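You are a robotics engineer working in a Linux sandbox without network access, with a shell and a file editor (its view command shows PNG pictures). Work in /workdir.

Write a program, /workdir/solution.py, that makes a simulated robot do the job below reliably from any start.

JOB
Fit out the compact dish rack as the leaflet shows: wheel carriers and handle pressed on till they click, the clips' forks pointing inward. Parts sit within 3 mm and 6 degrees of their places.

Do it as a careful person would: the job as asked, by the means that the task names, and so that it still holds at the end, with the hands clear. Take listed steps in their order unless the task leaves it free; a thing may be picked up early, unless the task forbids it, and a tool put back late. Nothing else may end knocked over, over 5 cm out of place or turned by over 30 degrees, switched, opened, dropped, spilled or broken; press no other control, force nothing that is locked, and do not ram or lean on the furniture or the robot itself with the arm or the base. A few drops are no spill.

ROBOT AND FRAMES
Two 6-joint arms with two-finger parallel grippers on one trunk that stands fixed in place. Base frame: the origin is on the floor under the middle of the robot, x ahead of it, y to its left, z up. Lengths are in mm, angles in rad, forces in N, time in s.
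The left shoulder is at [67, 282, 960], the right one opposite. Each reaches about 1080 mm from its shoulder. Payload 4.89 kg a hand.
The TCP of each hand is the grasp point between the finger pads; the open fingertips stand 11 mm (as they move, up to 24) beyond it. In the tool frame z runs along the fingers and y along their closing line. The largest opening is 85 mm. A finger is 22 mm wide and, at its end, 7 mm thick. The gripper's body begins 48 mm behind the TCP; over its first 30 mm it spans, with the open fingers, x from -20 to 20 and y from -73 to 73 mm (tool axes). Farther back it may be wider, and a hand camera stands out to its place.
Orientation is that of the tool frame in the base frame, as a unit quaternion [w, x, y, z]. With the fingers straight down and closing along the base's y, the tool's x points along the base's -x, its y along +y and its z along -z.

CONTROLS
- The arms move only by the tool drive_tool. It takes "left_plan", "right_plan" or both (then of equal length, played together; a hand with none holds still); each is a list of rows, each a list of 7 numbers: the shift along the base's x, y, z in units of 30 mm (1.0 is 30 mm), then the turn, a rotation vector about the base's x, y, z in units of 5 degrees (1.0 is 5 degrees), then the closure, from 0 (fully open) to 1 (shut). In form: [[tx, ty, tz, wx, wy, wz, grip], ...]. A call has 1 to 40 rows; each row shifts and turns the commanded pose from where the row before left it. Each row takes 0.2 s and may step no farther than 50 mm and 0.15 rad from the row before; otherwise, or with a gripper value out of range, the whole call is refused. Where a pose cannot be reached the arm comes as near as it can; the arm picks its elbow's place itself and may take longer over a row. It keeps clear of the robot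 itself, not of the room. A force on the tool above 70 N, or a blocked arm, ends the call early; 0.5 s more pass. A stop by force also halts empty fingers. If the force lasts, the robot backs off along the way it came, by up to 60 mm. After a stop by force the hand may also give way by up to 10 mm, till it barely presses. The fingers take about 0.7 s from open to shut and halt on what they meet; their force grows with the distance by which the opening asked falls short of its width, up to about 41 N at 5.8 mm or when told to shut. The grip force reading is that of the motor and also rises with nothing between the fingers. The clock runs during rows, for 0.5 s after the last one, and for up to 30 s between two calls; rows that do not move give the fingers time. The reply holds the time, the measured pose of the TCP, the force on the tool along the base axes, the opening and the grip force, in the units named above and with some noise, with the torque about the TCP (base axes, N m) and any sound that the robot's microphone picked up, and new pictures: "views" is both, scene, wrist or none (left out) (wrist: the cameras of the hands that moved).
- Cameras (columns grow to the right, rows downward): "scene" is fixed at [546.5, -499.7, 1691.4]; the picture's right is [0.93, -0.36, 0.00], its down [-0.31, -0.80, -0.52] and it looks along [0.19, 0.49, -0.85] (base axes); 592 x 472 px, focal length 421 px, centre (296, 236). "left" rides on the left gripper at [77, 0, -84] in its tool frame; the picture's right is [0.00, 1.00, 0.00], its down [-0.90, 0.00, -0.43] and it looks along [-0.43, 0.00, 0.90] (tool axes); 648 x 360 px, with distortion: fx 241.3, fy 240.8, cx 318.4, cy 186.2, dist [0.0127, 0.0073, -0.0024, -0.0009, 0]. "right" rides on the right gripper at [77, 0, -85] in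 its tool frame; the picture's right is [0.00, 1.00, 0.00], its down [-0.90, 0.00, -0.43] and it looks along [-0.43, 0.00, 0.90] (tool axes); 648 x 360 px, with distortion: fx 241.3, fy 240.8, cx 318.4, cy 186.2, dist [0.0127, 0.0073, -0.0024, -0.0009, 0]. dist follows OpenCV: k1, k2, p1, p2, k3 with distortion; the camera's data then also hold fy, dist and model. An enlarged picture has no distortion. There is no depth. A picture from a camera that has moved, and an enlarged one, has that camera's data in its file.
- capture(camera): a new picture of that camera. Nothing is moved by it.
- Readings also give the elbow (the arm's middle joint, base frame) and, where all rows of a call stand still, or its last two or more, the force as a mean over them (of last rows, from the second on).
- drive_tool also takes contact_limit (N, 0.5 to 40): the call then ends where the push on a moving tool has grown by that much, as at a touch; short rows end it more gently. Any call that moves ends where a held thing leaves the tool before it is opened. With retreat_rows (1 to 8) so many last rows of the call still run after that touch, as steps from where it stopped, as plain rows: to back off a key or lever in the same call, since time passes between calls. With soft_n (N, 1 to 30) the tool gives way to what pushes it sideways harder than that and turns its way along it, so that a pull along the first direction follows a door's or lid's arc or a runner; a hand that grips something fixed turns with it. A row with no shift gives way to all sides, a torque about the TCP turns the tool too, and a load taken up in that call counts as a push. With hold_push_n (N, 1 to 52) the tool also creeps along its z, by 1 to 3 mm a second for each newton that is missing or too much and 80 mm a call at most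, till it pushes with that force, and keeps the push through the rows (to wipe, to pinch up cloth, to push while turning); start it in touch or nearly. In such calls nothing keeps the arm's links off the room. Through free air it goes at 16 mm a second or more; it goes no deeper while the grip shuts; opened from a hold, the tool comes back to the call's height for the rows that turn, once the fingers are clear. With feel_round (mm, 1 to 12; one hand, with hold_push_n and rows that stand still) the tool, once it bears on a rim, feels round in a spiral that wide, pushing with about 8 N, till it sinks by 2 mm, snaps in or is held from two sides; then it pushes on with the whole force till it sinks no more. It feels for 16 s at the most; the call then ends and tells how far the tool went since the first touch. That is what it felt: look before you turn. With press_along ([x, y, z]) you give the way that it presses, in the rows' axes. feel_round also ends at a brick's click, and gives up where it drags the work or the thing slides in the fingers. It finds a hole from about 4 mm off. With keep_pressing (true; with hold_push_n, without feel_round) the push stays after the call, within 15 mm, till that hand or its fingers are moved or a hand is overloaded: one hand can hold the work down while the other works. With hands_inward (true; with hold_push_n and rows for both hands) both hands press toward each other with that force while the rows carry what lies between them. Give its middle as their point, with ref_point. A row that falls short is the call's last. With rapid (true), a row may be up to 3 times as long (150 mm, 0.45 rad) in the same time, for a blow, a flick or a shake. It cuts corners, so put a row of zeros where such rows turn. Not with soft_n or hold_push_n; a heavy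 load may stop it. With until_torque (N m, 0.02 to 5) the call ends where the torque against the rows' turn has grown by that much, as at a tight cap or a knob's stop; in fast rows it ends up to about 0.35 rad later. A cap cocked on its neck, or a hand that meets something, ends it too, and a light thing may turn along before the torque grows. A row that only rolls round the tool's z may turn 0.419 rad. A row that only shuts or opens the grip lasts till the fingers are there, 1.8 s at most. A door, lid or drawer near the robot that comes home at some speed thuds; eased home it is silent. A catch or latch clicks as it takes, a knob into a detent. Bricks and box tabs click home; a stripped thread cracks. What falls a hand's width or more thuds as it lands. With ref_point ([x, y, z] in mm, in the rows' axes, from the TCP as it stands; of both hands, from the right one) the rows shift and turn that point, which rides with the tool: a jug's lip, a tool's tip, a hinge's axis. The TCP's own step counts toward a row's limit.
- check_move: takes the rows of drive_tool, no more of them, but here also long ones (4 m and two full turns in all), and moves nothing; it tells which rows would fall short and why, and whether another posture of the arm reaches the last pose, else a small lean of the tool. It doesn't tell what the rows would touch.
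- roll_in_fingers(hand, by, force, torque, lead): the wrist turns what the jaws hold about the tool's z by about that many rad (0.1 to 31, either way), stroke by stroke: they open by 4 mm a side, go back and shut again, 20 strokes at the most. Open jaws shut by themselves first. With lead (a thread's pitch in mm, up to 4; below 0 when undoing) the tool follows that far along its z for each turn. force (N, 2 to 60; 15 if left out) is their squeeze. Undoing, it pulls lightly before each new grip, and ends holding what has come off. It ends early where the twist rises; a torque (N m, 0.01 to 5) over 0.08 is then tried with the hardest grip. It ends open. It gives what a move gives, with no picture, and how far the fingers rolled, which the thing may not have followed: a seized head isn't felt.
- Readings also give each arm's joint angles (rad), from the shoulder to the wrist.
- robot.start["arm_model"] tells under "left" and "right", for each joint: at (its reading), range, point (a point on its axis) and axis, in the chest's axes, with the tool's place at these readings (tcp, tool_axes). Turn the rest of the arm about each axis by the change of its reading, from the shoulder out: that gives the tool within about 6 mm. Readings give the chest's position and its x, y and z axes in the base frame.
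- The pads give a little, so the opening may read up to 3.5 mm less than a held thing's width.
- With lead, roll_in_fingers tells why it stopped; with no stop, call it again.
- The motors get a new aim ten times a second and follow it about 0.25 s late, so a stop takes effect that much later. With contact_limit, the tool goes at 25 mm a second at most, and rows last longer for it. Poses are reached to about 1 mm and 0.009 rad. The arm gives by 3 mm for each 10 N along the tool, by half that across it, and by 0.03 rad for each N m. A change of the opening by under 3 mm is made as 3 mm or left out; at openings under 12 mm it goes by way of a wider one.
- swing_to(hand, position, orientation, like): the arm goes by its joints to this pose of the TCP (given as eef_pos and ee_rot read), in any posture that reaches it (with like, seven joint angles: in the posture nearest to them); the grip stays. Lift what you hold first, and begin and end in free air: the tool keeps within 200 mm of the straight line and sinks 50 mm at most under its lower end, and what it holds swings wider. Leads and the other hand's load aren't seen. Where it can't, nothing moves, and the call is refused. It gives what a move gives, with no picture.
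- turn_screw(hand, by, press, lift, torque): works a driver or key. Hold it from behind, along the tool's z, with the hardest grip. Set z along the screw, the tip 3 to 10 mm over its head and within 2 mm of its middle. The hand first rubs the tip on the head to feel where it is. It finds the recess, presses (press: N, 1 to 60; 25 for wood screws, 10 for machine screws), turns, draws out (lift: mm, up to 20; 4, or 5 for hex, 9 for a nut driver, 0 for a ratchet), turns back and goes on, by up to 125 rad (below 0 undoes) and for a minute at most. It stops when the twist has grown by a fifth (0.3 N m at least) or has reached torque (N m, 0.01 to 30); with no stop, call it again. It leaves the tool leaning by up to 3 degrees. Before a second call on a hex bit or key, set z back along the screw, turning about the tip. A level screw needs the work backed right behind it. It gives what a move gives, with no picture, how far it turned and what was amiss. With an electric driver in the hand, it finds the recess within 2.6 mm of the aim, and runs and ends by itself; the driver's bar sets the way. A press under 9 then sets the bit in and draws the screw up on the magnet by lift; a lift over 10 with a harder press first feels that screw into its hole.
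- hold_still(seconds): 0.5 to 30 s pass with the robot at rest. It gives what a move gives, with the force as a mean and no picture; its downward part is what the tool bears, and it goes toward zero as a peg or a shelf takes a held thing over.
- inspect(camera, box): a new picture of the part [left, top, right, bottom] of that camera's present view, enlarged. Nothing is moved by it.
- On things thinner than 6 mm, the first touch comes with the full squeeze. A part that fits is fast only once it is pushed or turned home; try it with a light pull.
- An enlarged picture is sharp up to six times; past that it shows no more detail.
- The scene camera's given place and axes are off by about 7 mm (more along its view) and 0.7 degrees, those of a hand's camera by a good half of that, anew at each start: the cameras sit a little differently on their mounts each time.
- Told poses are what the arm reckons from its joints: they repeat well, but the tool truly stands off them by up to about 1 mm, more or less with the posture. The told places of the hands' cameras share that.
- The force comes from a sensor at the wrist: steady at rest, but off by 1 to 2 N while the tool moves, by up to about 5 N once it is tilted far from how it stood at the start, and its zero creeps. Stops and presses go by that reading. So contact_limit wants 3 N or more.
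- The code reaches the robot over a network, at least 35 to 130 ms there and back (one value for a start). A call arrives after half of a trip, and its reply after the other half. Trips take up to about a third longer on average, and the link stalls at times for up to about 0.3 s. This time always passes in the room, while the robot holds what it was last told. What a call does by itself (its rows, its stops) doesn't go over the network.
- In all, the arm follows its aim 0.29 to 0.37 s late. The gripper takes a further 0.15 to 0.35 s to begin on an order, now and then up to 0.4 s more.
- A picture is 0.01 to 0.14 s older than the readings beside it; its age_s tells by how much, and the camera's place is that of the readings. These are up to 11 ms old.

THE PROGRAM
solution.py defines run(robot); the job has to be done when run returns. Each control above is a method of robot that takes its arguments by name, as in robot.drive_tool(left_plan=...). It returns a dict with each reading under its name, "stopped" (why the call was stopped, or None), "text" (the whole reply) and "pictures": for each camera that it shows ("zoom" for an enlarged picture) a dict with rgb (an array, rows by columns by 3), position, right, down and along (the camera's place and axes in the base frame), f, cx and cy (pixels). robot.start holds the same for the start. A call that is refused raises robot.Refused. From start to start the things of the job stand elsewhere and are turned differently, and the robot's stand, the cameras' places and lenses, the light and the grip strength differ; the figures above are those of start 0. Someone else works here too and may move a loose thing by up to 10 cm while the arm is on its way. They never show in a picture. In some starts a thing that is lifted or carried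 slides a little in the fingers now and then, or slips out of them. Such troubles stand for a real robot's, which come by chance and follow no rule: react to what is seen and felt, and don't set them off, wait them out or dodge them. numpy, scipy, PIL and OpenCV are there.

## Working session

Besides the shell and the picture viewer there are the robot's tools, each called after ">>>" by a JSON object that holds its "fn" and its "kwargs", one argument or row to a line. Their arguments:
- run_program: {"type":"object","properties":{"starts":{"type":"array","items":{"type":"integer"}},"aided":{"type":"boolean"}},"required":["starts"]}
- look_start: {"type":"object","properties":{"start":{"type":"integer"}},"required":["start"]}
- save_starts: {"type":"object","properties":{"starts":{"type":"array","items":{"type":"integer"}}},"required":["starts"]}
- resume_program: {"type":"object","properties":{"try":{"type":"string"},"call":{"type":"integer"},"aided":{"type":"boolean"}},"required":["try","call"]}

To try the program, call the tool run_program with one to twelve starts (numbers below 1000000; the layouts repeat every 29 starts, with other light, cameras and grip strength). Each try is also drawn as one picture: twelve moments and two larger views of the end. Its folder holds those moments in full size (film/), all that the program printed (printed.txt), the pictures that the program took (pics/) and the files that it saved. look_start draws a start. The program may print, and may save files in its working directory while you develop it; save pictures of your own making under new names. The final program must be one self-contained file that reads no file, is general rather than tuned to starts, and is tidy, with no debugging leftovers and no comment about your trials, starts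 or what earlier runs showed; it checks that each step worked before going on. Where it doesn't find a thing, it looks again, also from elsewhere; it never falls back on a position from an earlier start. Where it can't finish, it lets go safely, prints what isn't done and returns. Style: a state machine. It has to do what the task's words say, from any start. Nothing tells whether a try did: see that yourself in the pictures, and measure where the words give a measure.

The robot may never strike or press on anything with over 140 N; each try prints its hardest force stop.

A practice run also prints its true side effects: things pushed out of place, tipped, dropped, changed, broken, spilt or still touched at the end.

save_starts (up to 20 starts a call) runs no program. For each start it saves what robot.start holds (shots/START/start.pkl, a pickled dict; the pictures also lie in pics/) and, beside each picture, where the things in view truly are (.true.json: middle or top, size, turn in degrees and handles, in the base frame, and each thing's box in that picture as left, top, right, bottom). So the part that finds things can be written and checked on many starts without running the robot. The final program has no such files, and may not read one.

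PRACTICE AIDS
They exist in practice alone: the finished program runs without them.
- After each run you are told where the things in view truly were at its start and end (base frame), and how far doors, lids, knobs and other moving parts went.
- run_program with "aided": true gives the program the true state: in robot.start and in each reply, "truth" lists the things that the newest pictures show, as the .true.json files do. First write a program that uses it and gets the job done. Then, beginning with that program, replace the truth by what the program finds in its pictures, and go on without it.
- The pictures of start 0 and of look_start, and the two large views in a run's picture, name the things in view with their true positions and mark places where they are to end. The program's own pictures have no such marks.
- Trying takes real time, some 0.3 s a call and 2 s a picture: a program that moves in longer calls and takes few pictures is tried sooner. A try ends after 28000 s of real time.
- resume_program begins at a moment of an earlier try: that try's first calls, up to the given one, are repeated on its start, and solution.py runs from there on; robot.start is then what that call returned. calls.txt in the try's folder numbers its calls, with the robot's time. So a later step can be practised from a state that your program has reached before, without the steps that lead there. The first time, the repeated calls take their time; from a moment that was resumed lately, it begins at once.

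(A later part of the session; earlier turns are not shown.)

>>> {"fn": "run_program", "kwargs": {
  "starts": [30,31,32,33,37,38]
}}

```text
start 30: the program ran to its end; ended at 1000 s after 481 calls; force stops 0; side effects: none; picture: runs/023_start30/film.png
truly, at the start (base frame, mm): tine row middle [746.0, 308.0, 772.0], turned 0.0 degrees; tine row middle [803.0, 349.0, 772.0], turned -4.0 degrees; tine row middle [864.0, 324.0, 772.0], turned -1.0 degrees; tine row middle [909.0, 304.0, 772.0], turned 0.0 degrees; tine row middle [1048.0, 313.0, 772.0], turned -136.0 degrees; narrow cutlery basket middle [917.0, -392.0, 777.0], turned -85.0 degrees; basket divider middle [918.0, -239.0, 791.0], turned 4.0 degrees; basket divider middle [920.0, -279.0, 791.0], turned 4.0 degrees; basket divider middle [923.0, -316.0, 791.0], turned 4.0 degrees; stem glass clip middle [671.0, -358.0, 749.0], turned -161.0 degrees; stem glass clip middle [725.0, -427.0, 749.0], turned -111.0 degrees; wheel carrier middle [671.0, -237.0, 750.0], turned 176.0 degrees; wheel carrier middle [748.0, -292.0, 763.0], turned 17.0 degrees; wheel carrier middle [801.0, -268.0, 763.0], turned -5.0 degrees; wheel carrier middle [851.0, -263.0, 763.0], turned 0.0 degrees; rack handle middle [708.0, 284.0, 754.0], turned -90.0 degrees
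truly, at the end (base frame, mm): tine row middle [825.0, 75.0, 800.0], turned 90.0 degrees; tine row middle [824.0, -4.0, 800.0], turned 90.0 degrees; tine row middle [824.0, 36.0, 800.0], turned 90.0 degrees; tine row middle [824.0, -44.0, 800.0], turned 90.0 degrees; tine row middle [824.0, 116.0, 800.0], turned -90.0 degrees; narrow cutlery basket middle [825.0, -116.0, 805.0], turned -91.0 degrees; basket divider middle [825.0, -115.0, 818.0], turned -91.0 degrees; basket divider middle [872.0, -116.0, 818.0], turned -91.0 degrees; basket divider middle [778.0, -115.0, 818.0], turned -91.0 degrees; stem glass clip middle [922.0, 16.0, 853.0], turned -90.0 degrees; stem glass clip middle [922.0, 96.0, 853.0], turned -90.0 degrees; wheel carrier middle [889.0, 175.0, 779.0], turned -91.0 degrees; wheel carrier middle [888.0, -187.0, 779.0], turned 90.0 degrees; wheel carrier middle [760.0, -187.0, 779.0], turned -90.0 degrees; wheel carrier middle [761.0, 175.0, 780.0], turned 89.0 degrees; rack handle middle [706.0, -6.0, 856.0], turned -90.0 degrees
The rack is fitted out.

start 31: the program ran to its end; ended at 2124 s after 702 calls; force stops 0; side effects: none; picture: runs/023_start31/film.png
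truly, at the start (base frame, mm): tine row middle [656.0, 382.0, 772.0], turned 1.0 degrees; tine row middle [721.0, 359.0, 772.0], turned 1.0 degrees; tine row middle [801.0, 348.0, 772.0], turned -2.0 degrees; tine row middle [860.0, 344.0, 772.0], turned 7.0 degrees; tine row middle [1022.0, 392.0, 772.0], turned 118.0 degrees; narrow cutlery basket middle [927.0, -372.0, 777.0], turned -107.0 degrees; basket divider middle [867.0, -188.0, 791.0], turned 6.0 degrees; basket divider middle [871.0, -228.0, 791.0], turned 6.0 degrees; basket divider middle [874.0, -265.0, 791.0], turned 6.0 degrees; stem glass clip middle [666.0, -324.0, 749.0], turned -84.0 degrees; stem glass clip middle [997.0, -246.0, 749.0], turned -118.0 degrees; wheel carrier middle [627.0, -222.0, 750.0], turned 35.0 degrees; wheel carrier middle [744.0, -245.0, 763.0], turned -4.0 degrees; wheel carrier middle [759.0, -374.0, 750.0], turned -59.0 degrees; wheel carrier middle [964.0, 19.0, 750.0], turned 29.0 degrees; rack handle middle [601.0, 254.0, 749.0], turned 86.0 degrees
truly, at the end (base frame, mm): tine row middle [656.0, 382.0, 772.0], turned 1.0 degrees; tine row middle [721.0, 359.0, 772.0], turned 1.0 degrees; tine row middle [801.0, 348.0, 772.0], turned -2.0 degrees; tine row middle [860.0, 344.0, 772.0], turned 7.0 degrees; tine row middle [1022.0, 392.0, 772.0], turned 118.0 degrees; narrow cutlery basket middle [927.0, -372.0, 777.0], turned -107.0 degrees; basket divider middle [867.0, -188.0, 791.0], turned 6.0 degrees; basket divider middle [871.0, -228.0, 791.0], turned 6.0 degrees; basket divider middle [874.0, -265.0, 791.0], turned 6.0 degrees; stem glass clip middle [666.0, -324.0, 749.0], turned -84.0 degrees; stem glass clip middle [997.0, -246.0, 749.0], turned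 -118.0 degrees; wheel carrier middle [738.0, -372.0, 763.0], turned -76.0 degrees; wheel carrier middle [711.0, -136.0, 779.0], turned -90.0 degrees; wheel carrier middle [839.0, -136.0, 780.0], turned -90.0 degrees; wheel carrier middle [711.0, 226.0, 779.0], turned -90.0 degrees; rack handle middle [601.0, 254.0, 749.0], turned 86.0 degrees
Trouble: the right hand was stopped as it rose
Not done: 1 x wheel carrier, 5 x tine row, 1 x basket, 3 x divider, 2 x clip, 1 x handle

start 32: the program ran to its end; ended at 1067 s after 468 calls; force stops 0; side effects: none; picture: runs/023_start32/film.png
truly, at the start (base frame, mm): tine row middle [697.0, 457.0, 772.0], turned 1.0 degrees; tine row middle [759.0, 460.0, 772.0], turned -2.0 degrees; tine row middle [812.0, 470.0, 772.0], turned -6.0 degrees; tine row middle [865.0, 453.0, 772.0], turned 2.0 degrees; tine row middle [993.0, 405.0, 772.0], turned -88.0 degrees; narrow cutlery basket middle [842.0, -268.0, 777.0], turned -93.0 degrees; basket divider middle [885.0, -92.0, 791.0], turned 0.0 degrees; basket divider middle [885.0, -132.0, 791.0], turned 0.0 degrees; basket divider middle [885.0, -169.0, 791.0], turned 0.0 degrees; stem glass clip middle [649.0, -206.0, 749.0], turned -90.0 degrees; stem glass clip middle [689.0, -278.0, 749.0], turned 178.0 degrees; wheel carrier middle [632.0, -123.0, 750.0], turned 135.0 degrees; wheel carrier middle [975.0, -134.0, 750.0], turned 13.0 degrees; wheel carrier middle [737.0, -146.0, 763.0], turned 13.0 degrees; wheel carrier middle [802.0, -126.0, 763.0], turned -5.0 degrees; rack handle middle [627.0, 484.0, 749.0], turned -68.0 degrees
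truly, at the end (base frame, mm): tine row middle [776.0, 187.0, 800.0], turned 90.0 degrees; tine row middle [776.0, 106.0, 800.0], turned 90.0 degrees; tine row middle [775.0, 147.0, 800.0], turned -90.0 degrees; tine row middle [776.0, 226.0, 800.0], turned 90.0 degrees; tine row middle [775.0, 266.0, 800.0], turned -90.0 degrees; narrow cutlery basket middle [776.0, 35.0, 805.0], turned -90.0 degrees; basket divider middle [824.0, 34.0, 818.0], turned 90.0 degrees; basket divider middle [729.0, 35.0, 818.0], turned 89.0 degrees; basket divider middle [777.0, 34.0, 818.0], turned 89.0 degrees; stem glass clip middle [874.0, 166.0, 853.0], turned -90.0 degrees; stem glass clip middle [874.0, 246.0, 853.0], turned -89.0 degrees; wheel carrier middle [840.0, 325.0, 779.0], turned -90.0 degrees; wheel carrier middle [839.0, -37.0, 779.0], turned -90.0 degrees; wheel carrier middle [712.0, 326.0, 779.0], turned 90.0 degrees; wheel carrier middle [711.0, -36.0, 779.0], turned -91.0 degrees; rack handle middle [658.0, 145.0, 856.0], turned -90.0 degrees
The rack is fitted out.

start 33: the program ran to its end; ended at 1031 s after 480 calls; force stops 0; side effects: none; picture: runs/023_start33/film.png
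truly, at the start (base frame, mm): tine row middle [687.0, 392.0, 772.0], turned -16.0 degrees; tine row middle [767.0, 356.0, 772.0], turned 1.0 degrees; tine row middle [818.0, 366.0, 772.0], turned 2.0 degrees; tine row middle [865.0, 353.0, 772.0], turned 2.0 degrees; tine row middle [947.0, 286.0, 772.0], turned -177.0 degrees; narrow cutlery basket middle [871.0, -379.0, 777.0], turned -88.0 degrees; basket divider middle [883.0, -205.0, 791.0], turned -3.0 degrees; basket divider middle [881.0, -245.0, 791.0], turned -3.0 degrees; basket divider middle [880.0, -281.0, 791.0], turned -3.0 degrees; stem glass clip middle [635.0, -322.0, 749.0], turned -75.0 degrees; stem glass clip middle [715.0, -329.0, 749.0], turned -105.0 degrees; wheel carrier middle [670.0, -218.0, 763.0], turned -6.0 degrees; wheel carrier middle [680.0, -425.0, 750.0], turned -90.0 degrees; wheel carrier middle [771.0, -252.0, 750.0], turned -64.0 degrees; wheel carrier middle [601.0, -219.0, 750.0], turned 171.0 degrees; rack handle middle [604.0, 392.0, 749.0], turned -84.0 degrees
truly, at the end (base frame, mm): tine row middle [774.0, 125.0, 800.0], turned -90.0 degrees; tine row middle [774.0, 5.0, 800.0], turned 90.0 degrees; tine row middle [774.0, 45.0, 800.0], turned 90.0 degrees; tine row middle [775.0, 86.0, 800.0], turned 90.0 degrees; tine row middle [774.0, 166.0, 800.0], turned -90.0 degrees; narrow cutlery basket middle [775.0, -67.0, 805.0], turned -90.0 degrees; basket divider middle [823.0, -67.0, 818.0], turned -90.0 degrees; basket divider middle [728.0, -67.0, 818.0], turned -90.0 degrees; basket divider middle [776.0, -67.0, 818.0], turned -90.0 degrees; stem glass clip middle [872.0, 146.0, 852.0], turned -90.0 degrees; stem glass clip middle [872.0, 66.0, 853.0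], turned -90.0 degrees; wheel carrier middle [838.0, 225.0, 779.0], turned -90.0 degrees; wheel carrier middle [711.0, -137.0, 779.0], turned -90.0 degrees; wheel carrier middle [710.0, 225.0, 779.0], turned -89.0 degrees; wheel carrier middle [839.0, -137.0, 779.0], turned -90.0 degrees; rack handle middle [656.0, 44.0, 856.0], turned 91.0 degrees
The rack is fitted out.

start 37: the program ran to its end; ended at 870 s after 410 calls; force stops 0; side effects: none; picture: runs/023_start37/film.png
truly, at the start (base frame, mm): tine row middle [691.0, 291.0, 772.0], turned 3.0 degrees; tine row middle [740.0, 271.0, 772.0], turned -1.0 degrees; tine row middle [840.0, 275.0, 772.0], turned 3.0 degrees; tine row middle [964.0, 52.0, 772.0], turned 168.0 degrees; tine row middle [1029.0, 274.0, 772.0], turned 121.0 degrees; narrow cutlery basket middle [937.0, -471.0, 777.0], turned -95.0 degrees; basket divider middle [930.0, -293.0, 791.0], turned -8.0 degrees; basket divider middle [925.0, -333.0, 791.0], turned -8.0 degrees; basket divider middle [919.0, -369.0, 791.0], turned -8.0 degrees; stem glass clip middle [784.0, -328.0, 749.0], turned -168.0 degrees; stem glass clip middle [749.0, -428.0, 749.0], turned 30.0 degrees; wheel carrier middle [640.0, -352.0, 763.0], turned 4.0 degrees; wheel carrier middle [708.0, -329.0, 763.0], turned -12.0 degrees; wheel carrier middle [655.0, -477.0, 750.0], turned -93.0 degrees; wheel carrier middle [845.0, -340.0, 763.0], turned 6.0 degrees; rack handle middle [631.0, 221.0, 749.0], turned 101.0 degrees
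truly, at the end (base frame, mm): tine row middle [775.0, -53.0, 800.0], turned 90.0 degrees; tine row middle [775.0, -93.0, 800.0], turned 90.0 degrees; tine row middle [776.0, -13.0, 800.0], turned 90.0 degrees; tine row middle [775.0, 67.0, 800.0], turned 90.0 degrees; tine row middle [775.0, 28.0, 800.0], turned 90.0 degrees; narrow cutlery basket middle [775.0, -166.0, 805.0], turned -90.0 degrees; basket divider middle [727.0, -166.0, 818.0], turned -90.0 degrees; basket divider middle [774.0, -166.0, 818.0], turned -90.0 degrees; basket divider middle [821.0, -166.0, 818.0], turned -90.0 degrees; stem glass clip middle [873.0, 47.0, 853.0], turned -90.0 degrees; stem glass clip middle [873.0, -33.0, 852.0], turned -90.0 degrees; wheel carrier middle [711.0, 126.0, 779.0], turned 90.0 degrees; wheel carrier middle [712.0, -236.0, 779.0], turned -90.0 degrees; wheel carrier middle [839.0, 126.0, 779.0], turned -90.0 degrees; wheel carrier middle [840.0, -236.0, 779.0], turned 90.0 degrees; rack handle middle [657.0, -55.0, 856.0], turned 90.0 degrees
The rack is fitted out.

start 38: the program ran to its end; ended at 1142 s after 587 calls; force stops 0; side effects: none; picture: runs/023_start38/film.png
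truly, at the start (base frame, mm): tine row middle [699.0, 268.0, 772.0], turned -5.0 degrees; tine row middle [752.0, 248.0, 772.0], turned 3.0 degrees; tine row middle [810.0, 274.0, 772.0], turned 0.0 degrees; tine row middle [884.0, 251.0, 772.0], turned 0.0 degrees; tine row middle [1057.0, 323.0, 772.0], turned 156.0 degrees; narrow cutlery basket middle [913.0, -464.0, 777.0], turned -90.0 degrees; basket divider middle [960.0, -308.0, 791.0], turned -6.0 degrees; basket divider middle [956.0, -348.0, 791.0], turned -6.0 degrees; basket divider middle [952.0, -385.0, 791.0], turned -6.0 degrees; stem glass clip middle [658.0, -456.0, 749.0], turned -58.0 degrees; stem glass clip middle [615.0, -216.0, 749.0], turned 160.0 degrees; wheel carrier middle [642.0, -318.0, 763.0], turned 12.0 degrees; wheel carrier middle [750.0, -454.0, 750.0], turned -164.0 degrees; wheel carrier middle [740.0, -315.0, 750.0], turned 18.0 degrees; wheel carrier middle [937.0, -180.0, 750.0], turned 6.0 degrees; rack handle middle [623.0, 237.0, 754.0], turned -81.0 degrees
truly, at the end (base frame, mm): tine row middle [775.0, -54.0, 800.0], turned -90.0 degrees; tine row middle [776.0, -14.0, 800.0], turned 90.0 degrees; tine row middle [776.0, 26.0, 800.0], turned 90.0 degrees; tine row middle [775.0, -94.0, 800.0], turned 90.0 degrees; tine row middle [775.0, 66.0, 800.0], turned -90.0 degrees; narrow cutlery basket middle [776.0, -166.0, 805.0], turned -90.0 degrees; basket divider middle [823.0, -166.0, 818.0], turned -89.0 degrees; basket divider middle [729.0, -165.0, 818.0], turned -90.0 degrees; basket divider middle [776.0, -166.0, 818.0], turned -89.0 degrees; stem glass clip middle [873.0, -34.0, 853.0], turned -90.0 degrees; stem glass clip middle [873.0, 46.0, 853.0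], turned -90.0 degrees; wheel carrier middle [839.0, -237.0, 780.0], turned 89.0 degrees; wheel carrier middle [711.0, 125.0, 780.0], turned -90.0 degrees; wheel carrier middle [711.0, -237.0, 780.0], turned -90.0 degrees; wheel carrier middle [839.0, 125.0, 779.0], turned -90.0 degrees; rack handle middle [657.0, -56.0, 856.0], turned -90.0 degrees
The rack is fitted out.
```

```bash
cd /workdir; grep -E "MOVE|TROUBLE|HEARD|stock" runs/023_start31/log.txt | cut -c1-150 | awk '{ if ($2=="stock") print $1,$2,$3,$4,$5; else print }' | head -70; grep -B14 -A3 "TROUBLE" runs/023_start31/log.txt | cut -c1-200
```

```text
[24] stock {} divi.r0^(866,-187)0.84 divi.r0^(869,-227)0.84
[24] MOVE wheel carrier right r0(743,-244) > S0 w36 tilt 0/0 cost 0.7
[43]     HEARD snap None
[48] MOVE wheel carrier right r1(645,-208) > r0(738,-258) w36 tilt 60/30 cost 7.3
[57] TROUBLE the right hand was stopped as it rose
[83] stock {} divi.r0^(866,-187)0.85 divi.r0^(869,-227)0.81
[83] MOVE wheel carrier right r1(769,-393) > r0(738,-252) w36 tilt 45/45 cost 7.3
[98] MOVE wheel carrier right r0(737,-251) > S1 w36 tilt 0/0 cost 0.7
[119]     HEARD snap None
[124] MOVE wheel carrier left r1(983,30) > r1(983,80) w0 tilt 25/25 cost 19.6
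[153] stock {} divi.r0^(866,-187)0.83 divi.r0^(869,-227)0.79
[153] MOVE wheel carrier left r1(984,78) > r1(1029,156) w0 tilt 15/15 cost 16.5
[184] stock {} divi.r0^(866,-187)0.85 divi.r0^(872,-266)0.79
[184] MOVE wheel carrier left r1(1022,153) > r1(743,-229) w32 tilt 25/25 cost 14.0
[200] MOVE wheel carrier right r1(744,-229) > r0(614,-52) w36 tilt 45/45 cost 9.0
[215] MOVE wheel carrier left r0(614,-52) > S2 w36 tilt 0/0 cost 1.7
[235]     HEARD snap None
[240] MOVE wheel carrier left r2(592,-254) > r2(670,-227) w20 tilt 0/0 cost 0.6
[279] stock {} divi.r0^(865,-186)0.84 divi.r0^(869,-227)0.82
[279] MOVE wheel carrier right r2(669,-229) > r2(758,-353) w20 tilt 0/0 cost 0.6
[321] stock {} divi.r0^(866,-187)0.86 divi.r0^(869,-227)0.80
[321] MOVE wheel carrier right r2(756,-353) > r2(670,-228) w20 tilt 0/0 cost 0.6
[359] stock {} divi.r0^(865,-186)0.86 divi.r0^(869,-226)0.85
[359] MOVE wheel carrier left r2(669,-227) > r2(669,-228) w20 tilt 0/0 cost 0.6
[396] stock {} divi.r0^(865,-186)0.86 divi.r0^(869,-227)0.82
[396] MOVE wheel carrier left r2(670,-228) > r2(669,-227) w20 tilt 0/0 cost 0.6
[436] stock {} divi.r0^(866,-187)0.86 divi.r0^(873,-266)0.79
[436] MOVE wheel carrier right r2(670,-227) > r2(688,-381) w20 tilt 0/0 cost 0.6
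[475] stock {} divi.r0^(865,-187)0.87 divi.r0^(869,-226)0.84
[475] MOVE wheel carrier right r2(687,-382) > r2(737,-238) w20 tilt 0/0 cost 0.6
[514] stock {} divi.r0^(866,-187)0.83 divi.r0^(869,-227)0.82
[514] MOVE wheel carrier right r2(737,-237) > r2(738,-372) w20 tilt 0/0 cost 0.6
[556] stock {} divi.r0^(866,-187)0.88 divi.r0^(870,-226)0.80
[556] MOVE wheel carrier right r2(737,-371) > r2(670,-228) w20 tilt 0/0 cost 0.6
[595] stock {} divi.r0^(869,-226)0.85 divi.r0^(866,-187)0.85
[595] MOVE wheel carrier right r2(668,-227) > r2(737,-371) w20 tilt 0/0 cost 0.6
[634] stock {} divi.r0^(866,-187)0.85 divi.r0^(869,-227)0.81
[656] stock {} divi.r0^(866,-187)0.87 divi.r0^(869,-227)0.79
[678] stock {} divi.r0^(865,-187)0.86 divi.r0^(869,-226)0.86
[700] stock {} divi.r0^(865,-187)0.84 divi.r0^(869,-227)0.84
[43]     HEARD snap None
[43]     pressed off [0.44 0.03 0.7 ] 0.1deg F [-4.4 -1.2 16.5] M [-0.08  0.17  0.02] w 36.0  snap
[44]     eased off [0.44 0.03 0.7 ] 0.1deg F [ 0.  -0.4  0. ] M [0.   0.   0.01] w 36.0  
[44] == release
[46] == verify
[48]     look#3 wheel carrier shift [ 0.09 -0.01  0.63] rot [ 0.4  -0.04  0.09] support 0.93 n 149
[48] == choose
[48] MOVE wheel carrier right r1(645,-208) > r0(738,-258) w36 tilt 60/30 cost 7.3
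[48] == approach
[50]     look#4 wheel carrier shift [-1.55 -1.74 -0.58] rot [ 0.01 -0.01  0.14] support 0.96 n 206
[50] == grasp
[53]     down off [-0.2  -0.18 -0.25] 0.1deg F [-2.6 -2.  -0.1] M [ 0.2  -0.15  0.08] w 46.5  
[54]     table off [-0.5  -0.18 -1.85] 0.1deg F [-2.3 -1.6  0.5] M [ 0.22 -0.17  0.05] w 46.5 contact 
[56]     shut off [-0.6  -0.08  0.15] 0.1deg F [-2.2 -1.6 -0.4] M [ 0.21 -0.14  0.05] w 36.0  
[57] TROUBLE the right hand was stopped as it rose
[58] == recover
[60] == survey
[83]   aligned [ 0.53  0.25 -0.6 ] 0.81
```

```bash
cd /workdir && wc -l src/*.py devtail.py && ls runs | tail -20
```

```text
   147 src/a_geometry.py
   146 src/c_shapes.py
   148 src/c_u_kinds.py
   310 src/d_view.py
   203 src/e_find.py
   143 src/f_arm.py
   311 src/g_scene.py
   275 src/h_plan.py
   418 src/i_job.py
    67 devtail.py
  2168 total
020_start47
020_start7
021_start1
021_start11
021_start12
021_start14
021_start4
021_start8
022_start13
022_start14
022_start16
022_start3
022_start4
022_start8
023_start30
023_start31
023_start32
023_start33
023_start37
023_start38
```

```bash
cd /workdir && cat src/h_plan.py
```

```text
# ---------------------------------------------------------------- planning

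HOVER, GAP, REGRASP_COST = 60.0, 14.0, 3.0

# One pick and place. goal is the part's pose after it; seat is None if that is on the table.
Move = namedtuple("Move", "cost part arm grasp goal seat")


def tilt_of(tools):
    return np.degrees(np.arccos(np.clip(-tools[..., 2, 2], -1, 1)))


def hand_costs(arm, obstacles, tools, points, rise=HOVER):
    """What speaks against having the hand at these poses and rising from them; infinite where it can't."""
    joints, within = arm.joints_for(tools)
    above, also = arm.joints_for(shifted(tools, rise * Z))
    rows, costs = np.flatnonzero(within & also), np.full(len(tools), np.inf)
    strain = ramp(np.minimum(joints[rows, 2], above[rows, 2]), 0.55, 0.15) + ramp(np.abs(joints[rows, 5]), 2.8, 3.0)
    snags = sum(np.abs((tools[rows] - snag)[:, :3] / (0.15, 0.15, 0.15, 8)).max(axis=(1, 2)) < 1 for snag in arm.snags)
    costs[rows] = (tilt_of(tools[rows]) / 40) ** 2 + 2 * strain + 3 * snags + obstacles.cost(arm, joints[rows], points)
    return costs


def free_places(scene, obstacles, kind, rest):
    """A resting part's poses at the roomiest place of each patch of table near the rack, and how cramped it is there."""
    room = obstacles.room * np.all(np.abs(PLACES - scene.rack[:2, 3]) < (220, 480), axis=-1)
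    patches = np.arange(CELLS[0])[:, None] // 25 * CELLS[1] + np.arange(CELLS[1]) // 25
    places = [PLACES[cell] for cell in ndimage.maximum_position(room, patches, np.unique(patches[room > 20]))]
    centred = shifted(rest, middle_of(Body(kind.solids, rest)) * (-1, -1, 0))
    turned = np.array([frame(turn(Z, yaw), scene.table * Z) @ centred for yaw in range(0, 360, 15)])
    poses = np.reshape([shifted(turned, np.r_[place, 0]) for place in places], (-1, 4, 4))
    least = obstacles.room[cells_of(apply_each(poses, kind.points))].min(axis=1)
    return poses[least > 11], 0.5 * ramp(least[least > 11], 35, 10)


class Planner:
    """Finds the next move for one kind of part. A hold is one arm with one grasp."""

    def __init__(self, scene, kind, holds):
        self.scene, self.kind, self.holds = scene, kind, holds

    def costs(self, obstacles, poses, rests, rise=HOVER):
        """For each pose of the part and each hold, the cost of having the hand there."""
        costs = np.full((len(poses), len(self.holds)), np.inf)
        for column, (arm, grasp) in enumerate(self.holds):
            rows = np.flatnonzero(np.take(grasp.fits, rests))
            if len(rows):
                points = hand_points(grasp.width, grasp.opening)
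                costs[rows, column] = grasp.cost / 2 + hand_costs(arm, obstacles, poses[rows] @ grasp.tool, points, rise)
        return costs

    def at_part(self, obstacles, part):
        return self.costs(obstacles, part.pose[None], [self.kind.rest_of(part.pose)])[0] + (np.inf if part.askew else 0)

    def at_seats(self, obstacles):
        """The empty seats, the poses that the part may have on them, and their costs."""
        host = self.scene.host_of(self.kind).pose
        seats, poses = zip(*[(seat, host @ self.kind.seats[seat] @ twin)
                             for seat in self.scene.empty_seats(self.kind) for twin in self.kind.twins])
        lean = np.array([tilt_of(poses[0] @ grasp.tool) for _, grasp in self.holds])
        costs = self.costs(obstacles, np.array(poses), [0] * len(poses), self.kind.engage + GAP)
        return seats, poses, costs + np.where(lean < self.kind.lean, 2 * (lean / self.kind.lean) ** 2, np.inf)

    def on_table(self, obstacles):
        """Poses for setting the part down in a steady rest, and their costs."""
        poses, costs = [], []
        for index, rest in self.kind.steady_rests():
            placed, cramped = free_places(self.scene, obstacles, self.kind, rest)
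            poses.append(placed)
            costs.append(self.costs(obstacles, placed, np.full(len(placed), index)) + cramped[:, None])
        return np.concatenate(poses), np.concatenate(costs)

    def by_table(self, obstacles):
        """For each hold: what is left to pay if the part is set down and taken anew, and where to set it down."""
        poses, costs = self.on_table(obstacles)
        if not len(poses):
            return np.full(len(self.holds), np.inf), [None] * len(self.holds)
        left = to_seat = self.at_seats(obstacles)[2].min(axis=0)
        for _ in range(4):
            onward = costs + REGRASP_COST + (costs + left).min(axis=1, keepdims=True)
            left = np.minimum(to_seat, onward.min(axis=0))
        return onward.min(axis=0), poses[onward.argmin(axis=0)]

    def best_move(self, parts):
        """The first move of the cheapest way to get one of these parts onto a seat, or None."""
        moves, picks = [], []
        for part in parts:
            obstacles = Obstacles(self.scene, part)
            picks.append(self.at_part(obstacles, part))
            seats, poses, costs = self.at_seats(obstacles)
            row, column = np.unravel_index((costs + picks[-1]).argmin(), costs.shape)
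            moves.append(Move(costs[row, column] + picks[-1][column], part, *self.holds[column], poses[row], seats[row]))
        if min(move.cost for move in moves) > REGRASP_COST + 2.5 and np.isfinite(picks).any():
            left, goals = self.by_table(Obstacles(self.scene, parts[0] if len(parts) == 1 else None))
            for part, pick in zip(parts, picks):
                column = (pick + left).argmin()
                moves.append(Move(pick[column] + left[column], part, *self.holds[column], goals[column], None))
        best = min(moves, key=lambda move: move.cost)
        return best if np.isfinite(best.cost) else None


def next_move(scene, arms, parts):
    """Plans with the usual grasps, and also with the best spare ones if those hardly get at any of the parts."""
    kind = parts[0].kind
    holds = list(itertools.product(arms, kind.grasps))
    picks = [Planner(scene, kind, holds).at_part(Obstacles(scene, part), part).min() for part in parts]
    move = Planner(scene, kind, holds).best_move(parts) if min(picks) < 5 else None
    if move is None:
        for part in parts:
            spare = list(itertools.product(arms, kind.spare_grasps(kind.rest_of(part.pose))))
            costs = Planner(scene, kind, spare).at_part(Obstacles(scene, part), part)
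            holds += [spare[k] for k in costs.argsort()[:8] if np.isfinite(costs[k])]
        move = Planner(scene, kind, holds).best_move(parts)
    return move


def way_out(scene, arms, move):
    """The move that sets a held part down where it is best taken anew, or else back where it was."""
    kind = move.part.kind
    holds = [*itertools.product(arms, kind.grasps), (move.arm, move.grasp)]
    left, goals = Planner(scene, kind, holds).by_table(Obstacles(scene, move.part))
    return move._replace(goal=goals[-1] if np.isfinite(left[-1]) else move.part.pose, seat=None)


def pinches_on(scene, arms, part):
    """The best few ways to take a part as it lies by any two opposite faces, as moves without a goal."""
    around, above = Obstacles(scene, part), Obstacles(scene)
    moves = []
    for (axis, width, middles), play in itertools.product(part.kind.opposite_faces, (4, 8, 13)):
        closing, opening = part.pose[:3, :3] @ axis, width + 2 * play
        if abs(closing[2]) > 0.75 or opening > FULL_OPENING:
            continue
        tools = []
        for angle, side in itertools.product(range(-45, 46, 9), BOTH):
            along = turn(closing, angle) @ unit(closing[2] * closing - Z)
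            R = np.column_stack([np.cross(side * closing, along), side * closing, along])
            tools += [frame(R, middle + (3 - fingertip(width)) * along) for middle in apply(part.pose, middles)]
        tools = np.array(tools)
        bearing, blocked = (part.kind.pad_areas(inverse(part.pose) @ tools, w) for w in (width, width + 5))
        flimsy = np.where(blocked.any(axis=1), np.inf, 150 / np.maximum(bearing.min(axis=1), 1))
        for arm in arms:
            costs = flimsy + hand_costs(arm, around, tools, hand_points(width, opening)) + play / 10
            costs[np.isinf(hand_costs(arm, above, tools, hand_points(opening, opening)))] = np.inf
            grasp = Grasp(inverse(part.pose) @ tools[costs.argmin()], width, opening, 0, ())
            moves.append(Move(costs.min(), part, arm, grasp, None, None))
    return sorted((move for move in moves if move.cost < 15), key=lambda move: move.cost)


def next_rescue(scene, arms, part):
    """A move that lifts a part out of a tight place and sets it on the table, turned as it is, or None."""
    obstacles = Obstacles(scene, part)
    for move in pinches_on(scene, arms, part):
        points = hand_points(move.grasp.width, move.grasp.opening)
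        lowest = min(apply(part.pose, part.kind.corners)[:, 2].min(), apply(part.pose @ move.grasp.tool, points)[:, 2].min() - 1)
        poses, cramped = free_places(scene, obstacles, part.kind, shifted(part.pose, -lowest * Z))
        away = np.linalg.norm(poses[:, :3, 3] - part.pose[:3, 3], axis=1)
        costs = hand_costs(move.arm, obstacles, poses @ move.grasp.tool, points) + 4 * cramped + np.abs(away - 150) / 400
        if np.isfinite(costs).any():
            return move._replace(goal=poses[costs.argmin()])
    return None


def next_clearing(scene, arms, part):
    """A move that takes away one of the parts that keep the hands from getting at this one, or None."""
    def distance(other):
        return np.linalg.norm(apply(other.pose, other.kind.points)[:, None, :2] - apply(part.pose, part.kind.points)[:, :2], axis=2).min()

    movable = [p for p in scene.parts if p is not part and (p.seat is None or p.kind is TINE_ROW)]
    near, cleared = sorted((p for p in movable if distance(p) < 45), key=distance), copy.copy(scene)
    cleared.parts = [p for p in scene.parts if p not in near]
    if not near or not pinches_on(cleared, arms, part):
        return None
    return next(filter(None, (next_rescue(scene, arms, other) for other in near)), None)


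def way_up(scene, move):
    """The shift that brings a grasped part out from under whatever would catch it as it rises."""
    part, heights = move.part, Obstacles(scene, move.part).tight
    hand = apply(move.grasp.tool, hand_points(move.grasp.width, move.grasp.width))
    shifts = np.array([[turn(Z, way) @ X * length + 3 * Z for length in range(0, 31, 3)] for way in range(0, 360, 15)])
    points = apply(part.pose, np.concatenate([part.kind.points, part.kind.corners, hand])) + shifts[:, :, None]
    caught, close = ((h[cells_of(points)] > points[..., 2] + 3).sum(axis=-1) for h in (heights, cv2.dilate(heights, disc(4))))
    costs = np.maximum.accumulate(caught, axis=1) + np.sqrt(close) + np.linalg.norm(shifts, axis=-1) / 8
    return shifts.reshape(-1, 3)[np.where(caught == 0, costs, np.inf).argmin()]


def fingertips_on(spot, R):
    """The tool pose, so turned, in which the shut fingertips bear on a spot from above."""
    points = hand_points(0, 0) @ R.T
    return frame(R, spot - points[points[:, 2] < points[:, 2].min() + 0.5].mean(axis=0))


def fingertip_holds(scene, arm, part):
    """The best few poses in which the shut fingertips bear on a low, level face of the part, and their costs."""
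    window, relief = scene.relief(part.body)
    level = (relief > 0) & (relief < 25) & (cv2.erode(relief, disc(2), borderValue=0) > cv2.dilate(relief, disc(6)) - 0.5)
    if not level.any():
        return []
    spots = spread_out(np.dstack([PLACES[window], scene.table + relief])[level], 12)
    points, (x, y, _) = hand_points(0, 0), spots[0] - arm.base
    tools = []
    for side, tilt, roll in itertools.product((-25, 0, 25), range(0, 41, 5), range(0, 360, 15)):
        R = turn(Z, np.degrees(np.arctan2(y, x)) + side) @ turn(Y, -tilt) @ turn(Z, roll) @ DOWN
        bearing = fingertips_on(0, R)
        tools += [shifted(bearing, spot) for spot in spots]
    tools = np.array(tools)
    offset = np.linalg.norm(apply_each(tools, [fingertip(0) * Z])[:, 0] - middle_of(part.body), axis=1)
    costs = hand_costs(arm, Obstacles(scene), shifted(tools, 4 * Z), points) + offset / 25
    return [(tools[k], costs[k]) for k in costs.argsort()[:30] if np.isfinite(costs[k])]


def next_drag(scene, arms, part):
    """A move that slides a part under the shut fingertips to where it is easier to grasp, or None."""
    kind, obstacles = part.kind, Obstacles(scene, part)
    shifts = np.array([[turn(Z, way) @ X * length for length in range(10, 171, 10)] for way in range(0, 360, 15)])
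    points, centre = apply(part.pose, kind.points), middle_of(part.body)
    room = obstacles.room[cells_of(points + shifts[:, :, None])].min(axis=-1)
    free = np.minimum.accumulate(room, axis=1) >= np.clip(obstacles.room[cells_of(points)].min() - 2, 1, 8)
    if not free.any():
        return None
    planner, ends = Planner(scene, kind, list(itertools.product(arms, kind.grasps))), np.full(free.shape, np.inf)
    ends[free] = 0.01 * np.min([np.linalg.norm(centre + shifts[free] - arm.base, axis=1) for arm in arms], axis=0)
    for yaw in (-0.35, 0, 0.35):
        poses = np.array([twist(np.r_[shift, yaw * Z], centre) @ part.pose for shift in shifts[free]])
        ends[free] += planner.costs(obstacles, poses, [kind.rest_of(part.pose)] * len(poses)).min(axis=1).clip(0, 8) / 3
    ends[:, :2] = np.inf
    moves = []
    for arm in arms:
        for tool, cost in fingertip_holds(scene, arm, part):
            along = np.full(free.shape, np.inf)
            along[free] = hand_costs(arm, obstacles, np.array([shifted(tool, s) for s in shifts[free]]), hand_points(0, 0))
            costs = (cost + np.maximum.accumulate(along, axis=1)) / 2 + ends
            best = np.unravel_index(costs.argmin(), costs.shape)
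            grasp = Grasp(inverse(part.pose) @ tool, 0, 0, 0, ())
            moves.append(Move(costs[best], part, arm, grasp, shifted(part.pose, shifts[best]), None))
    return min((move for move in moves if np.isfinite(move.cost)), key=lambda move: move.cost, default=None)


def options(scene, arms, kind, may_rescue):
    """The moves that may come next for a kind of part, best first; None for one that can't be made.

    What lies in the rack is taken out before all else.
    """
    for parts, on_table in ((scene.strays(), False), (scene.loose(kind), True)):
        due = [part for part in parts if part.kind is kind]
        if due:
            yield next_move(scene, arms, due)
        if on_table:
            drags = filter(None, (next_drag(scene, arms, part) for part in due if not part.propped))
            yield min(drags, key=lambda move: move.cost, default=None)
        for plan, part in itertools.product((next_rescue, next_clearing), parts if may_rescue else ()):
            yield plan(scene, arms, part)


def climb(arm, pose, points, level):
    """Poses that lead up till all the points are above the level, drawing back where the arm is too short."""
    poses, rise = [pose], level - apply(pose, points)[:, 2].min()
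    for step in np.diff(np.linspace(0, rise, int(np.ceil(max(rise, 0) / 25)) + 1)):
        poses.append(arm.drawn_back(shifted(poses[-1], step * Z)))
    return poses


def route(arm, obstacles, goal, points):
    """Poses that lead up, across and down to the goal, with a short halt at each corner."""
    for level in obstacles.table + np.array([105, 145, 190, 240, 300, 360]):
        up, down = (climb(arm, pose, points, level) for pose in (arm.pose, goal))
        start, end = arm.joints_for([up[-1], down[-1]])[0]
        across = np.linspace(start, end, int(np.abs((end - start) / (0.04, 0.06, 0.07, 0.1, 0.1, 0.12)).max()) + 2)
        slanting = [pose for leg in (up, down) for pose in leg if np.any(pose[:2, 3] != leg[0][:2, 3])]
        if obstacles.passable(arm, across, points) and not (
                slanting and np.isinf(obstacles.cost(arm, arm.joints_for(slanting)[0], points)).any()):
            return up[1:] + list(arm.links(across)[0]) + down[::-1]
    raise Mishap("the %s arm finds no free way" % arm.side)
```

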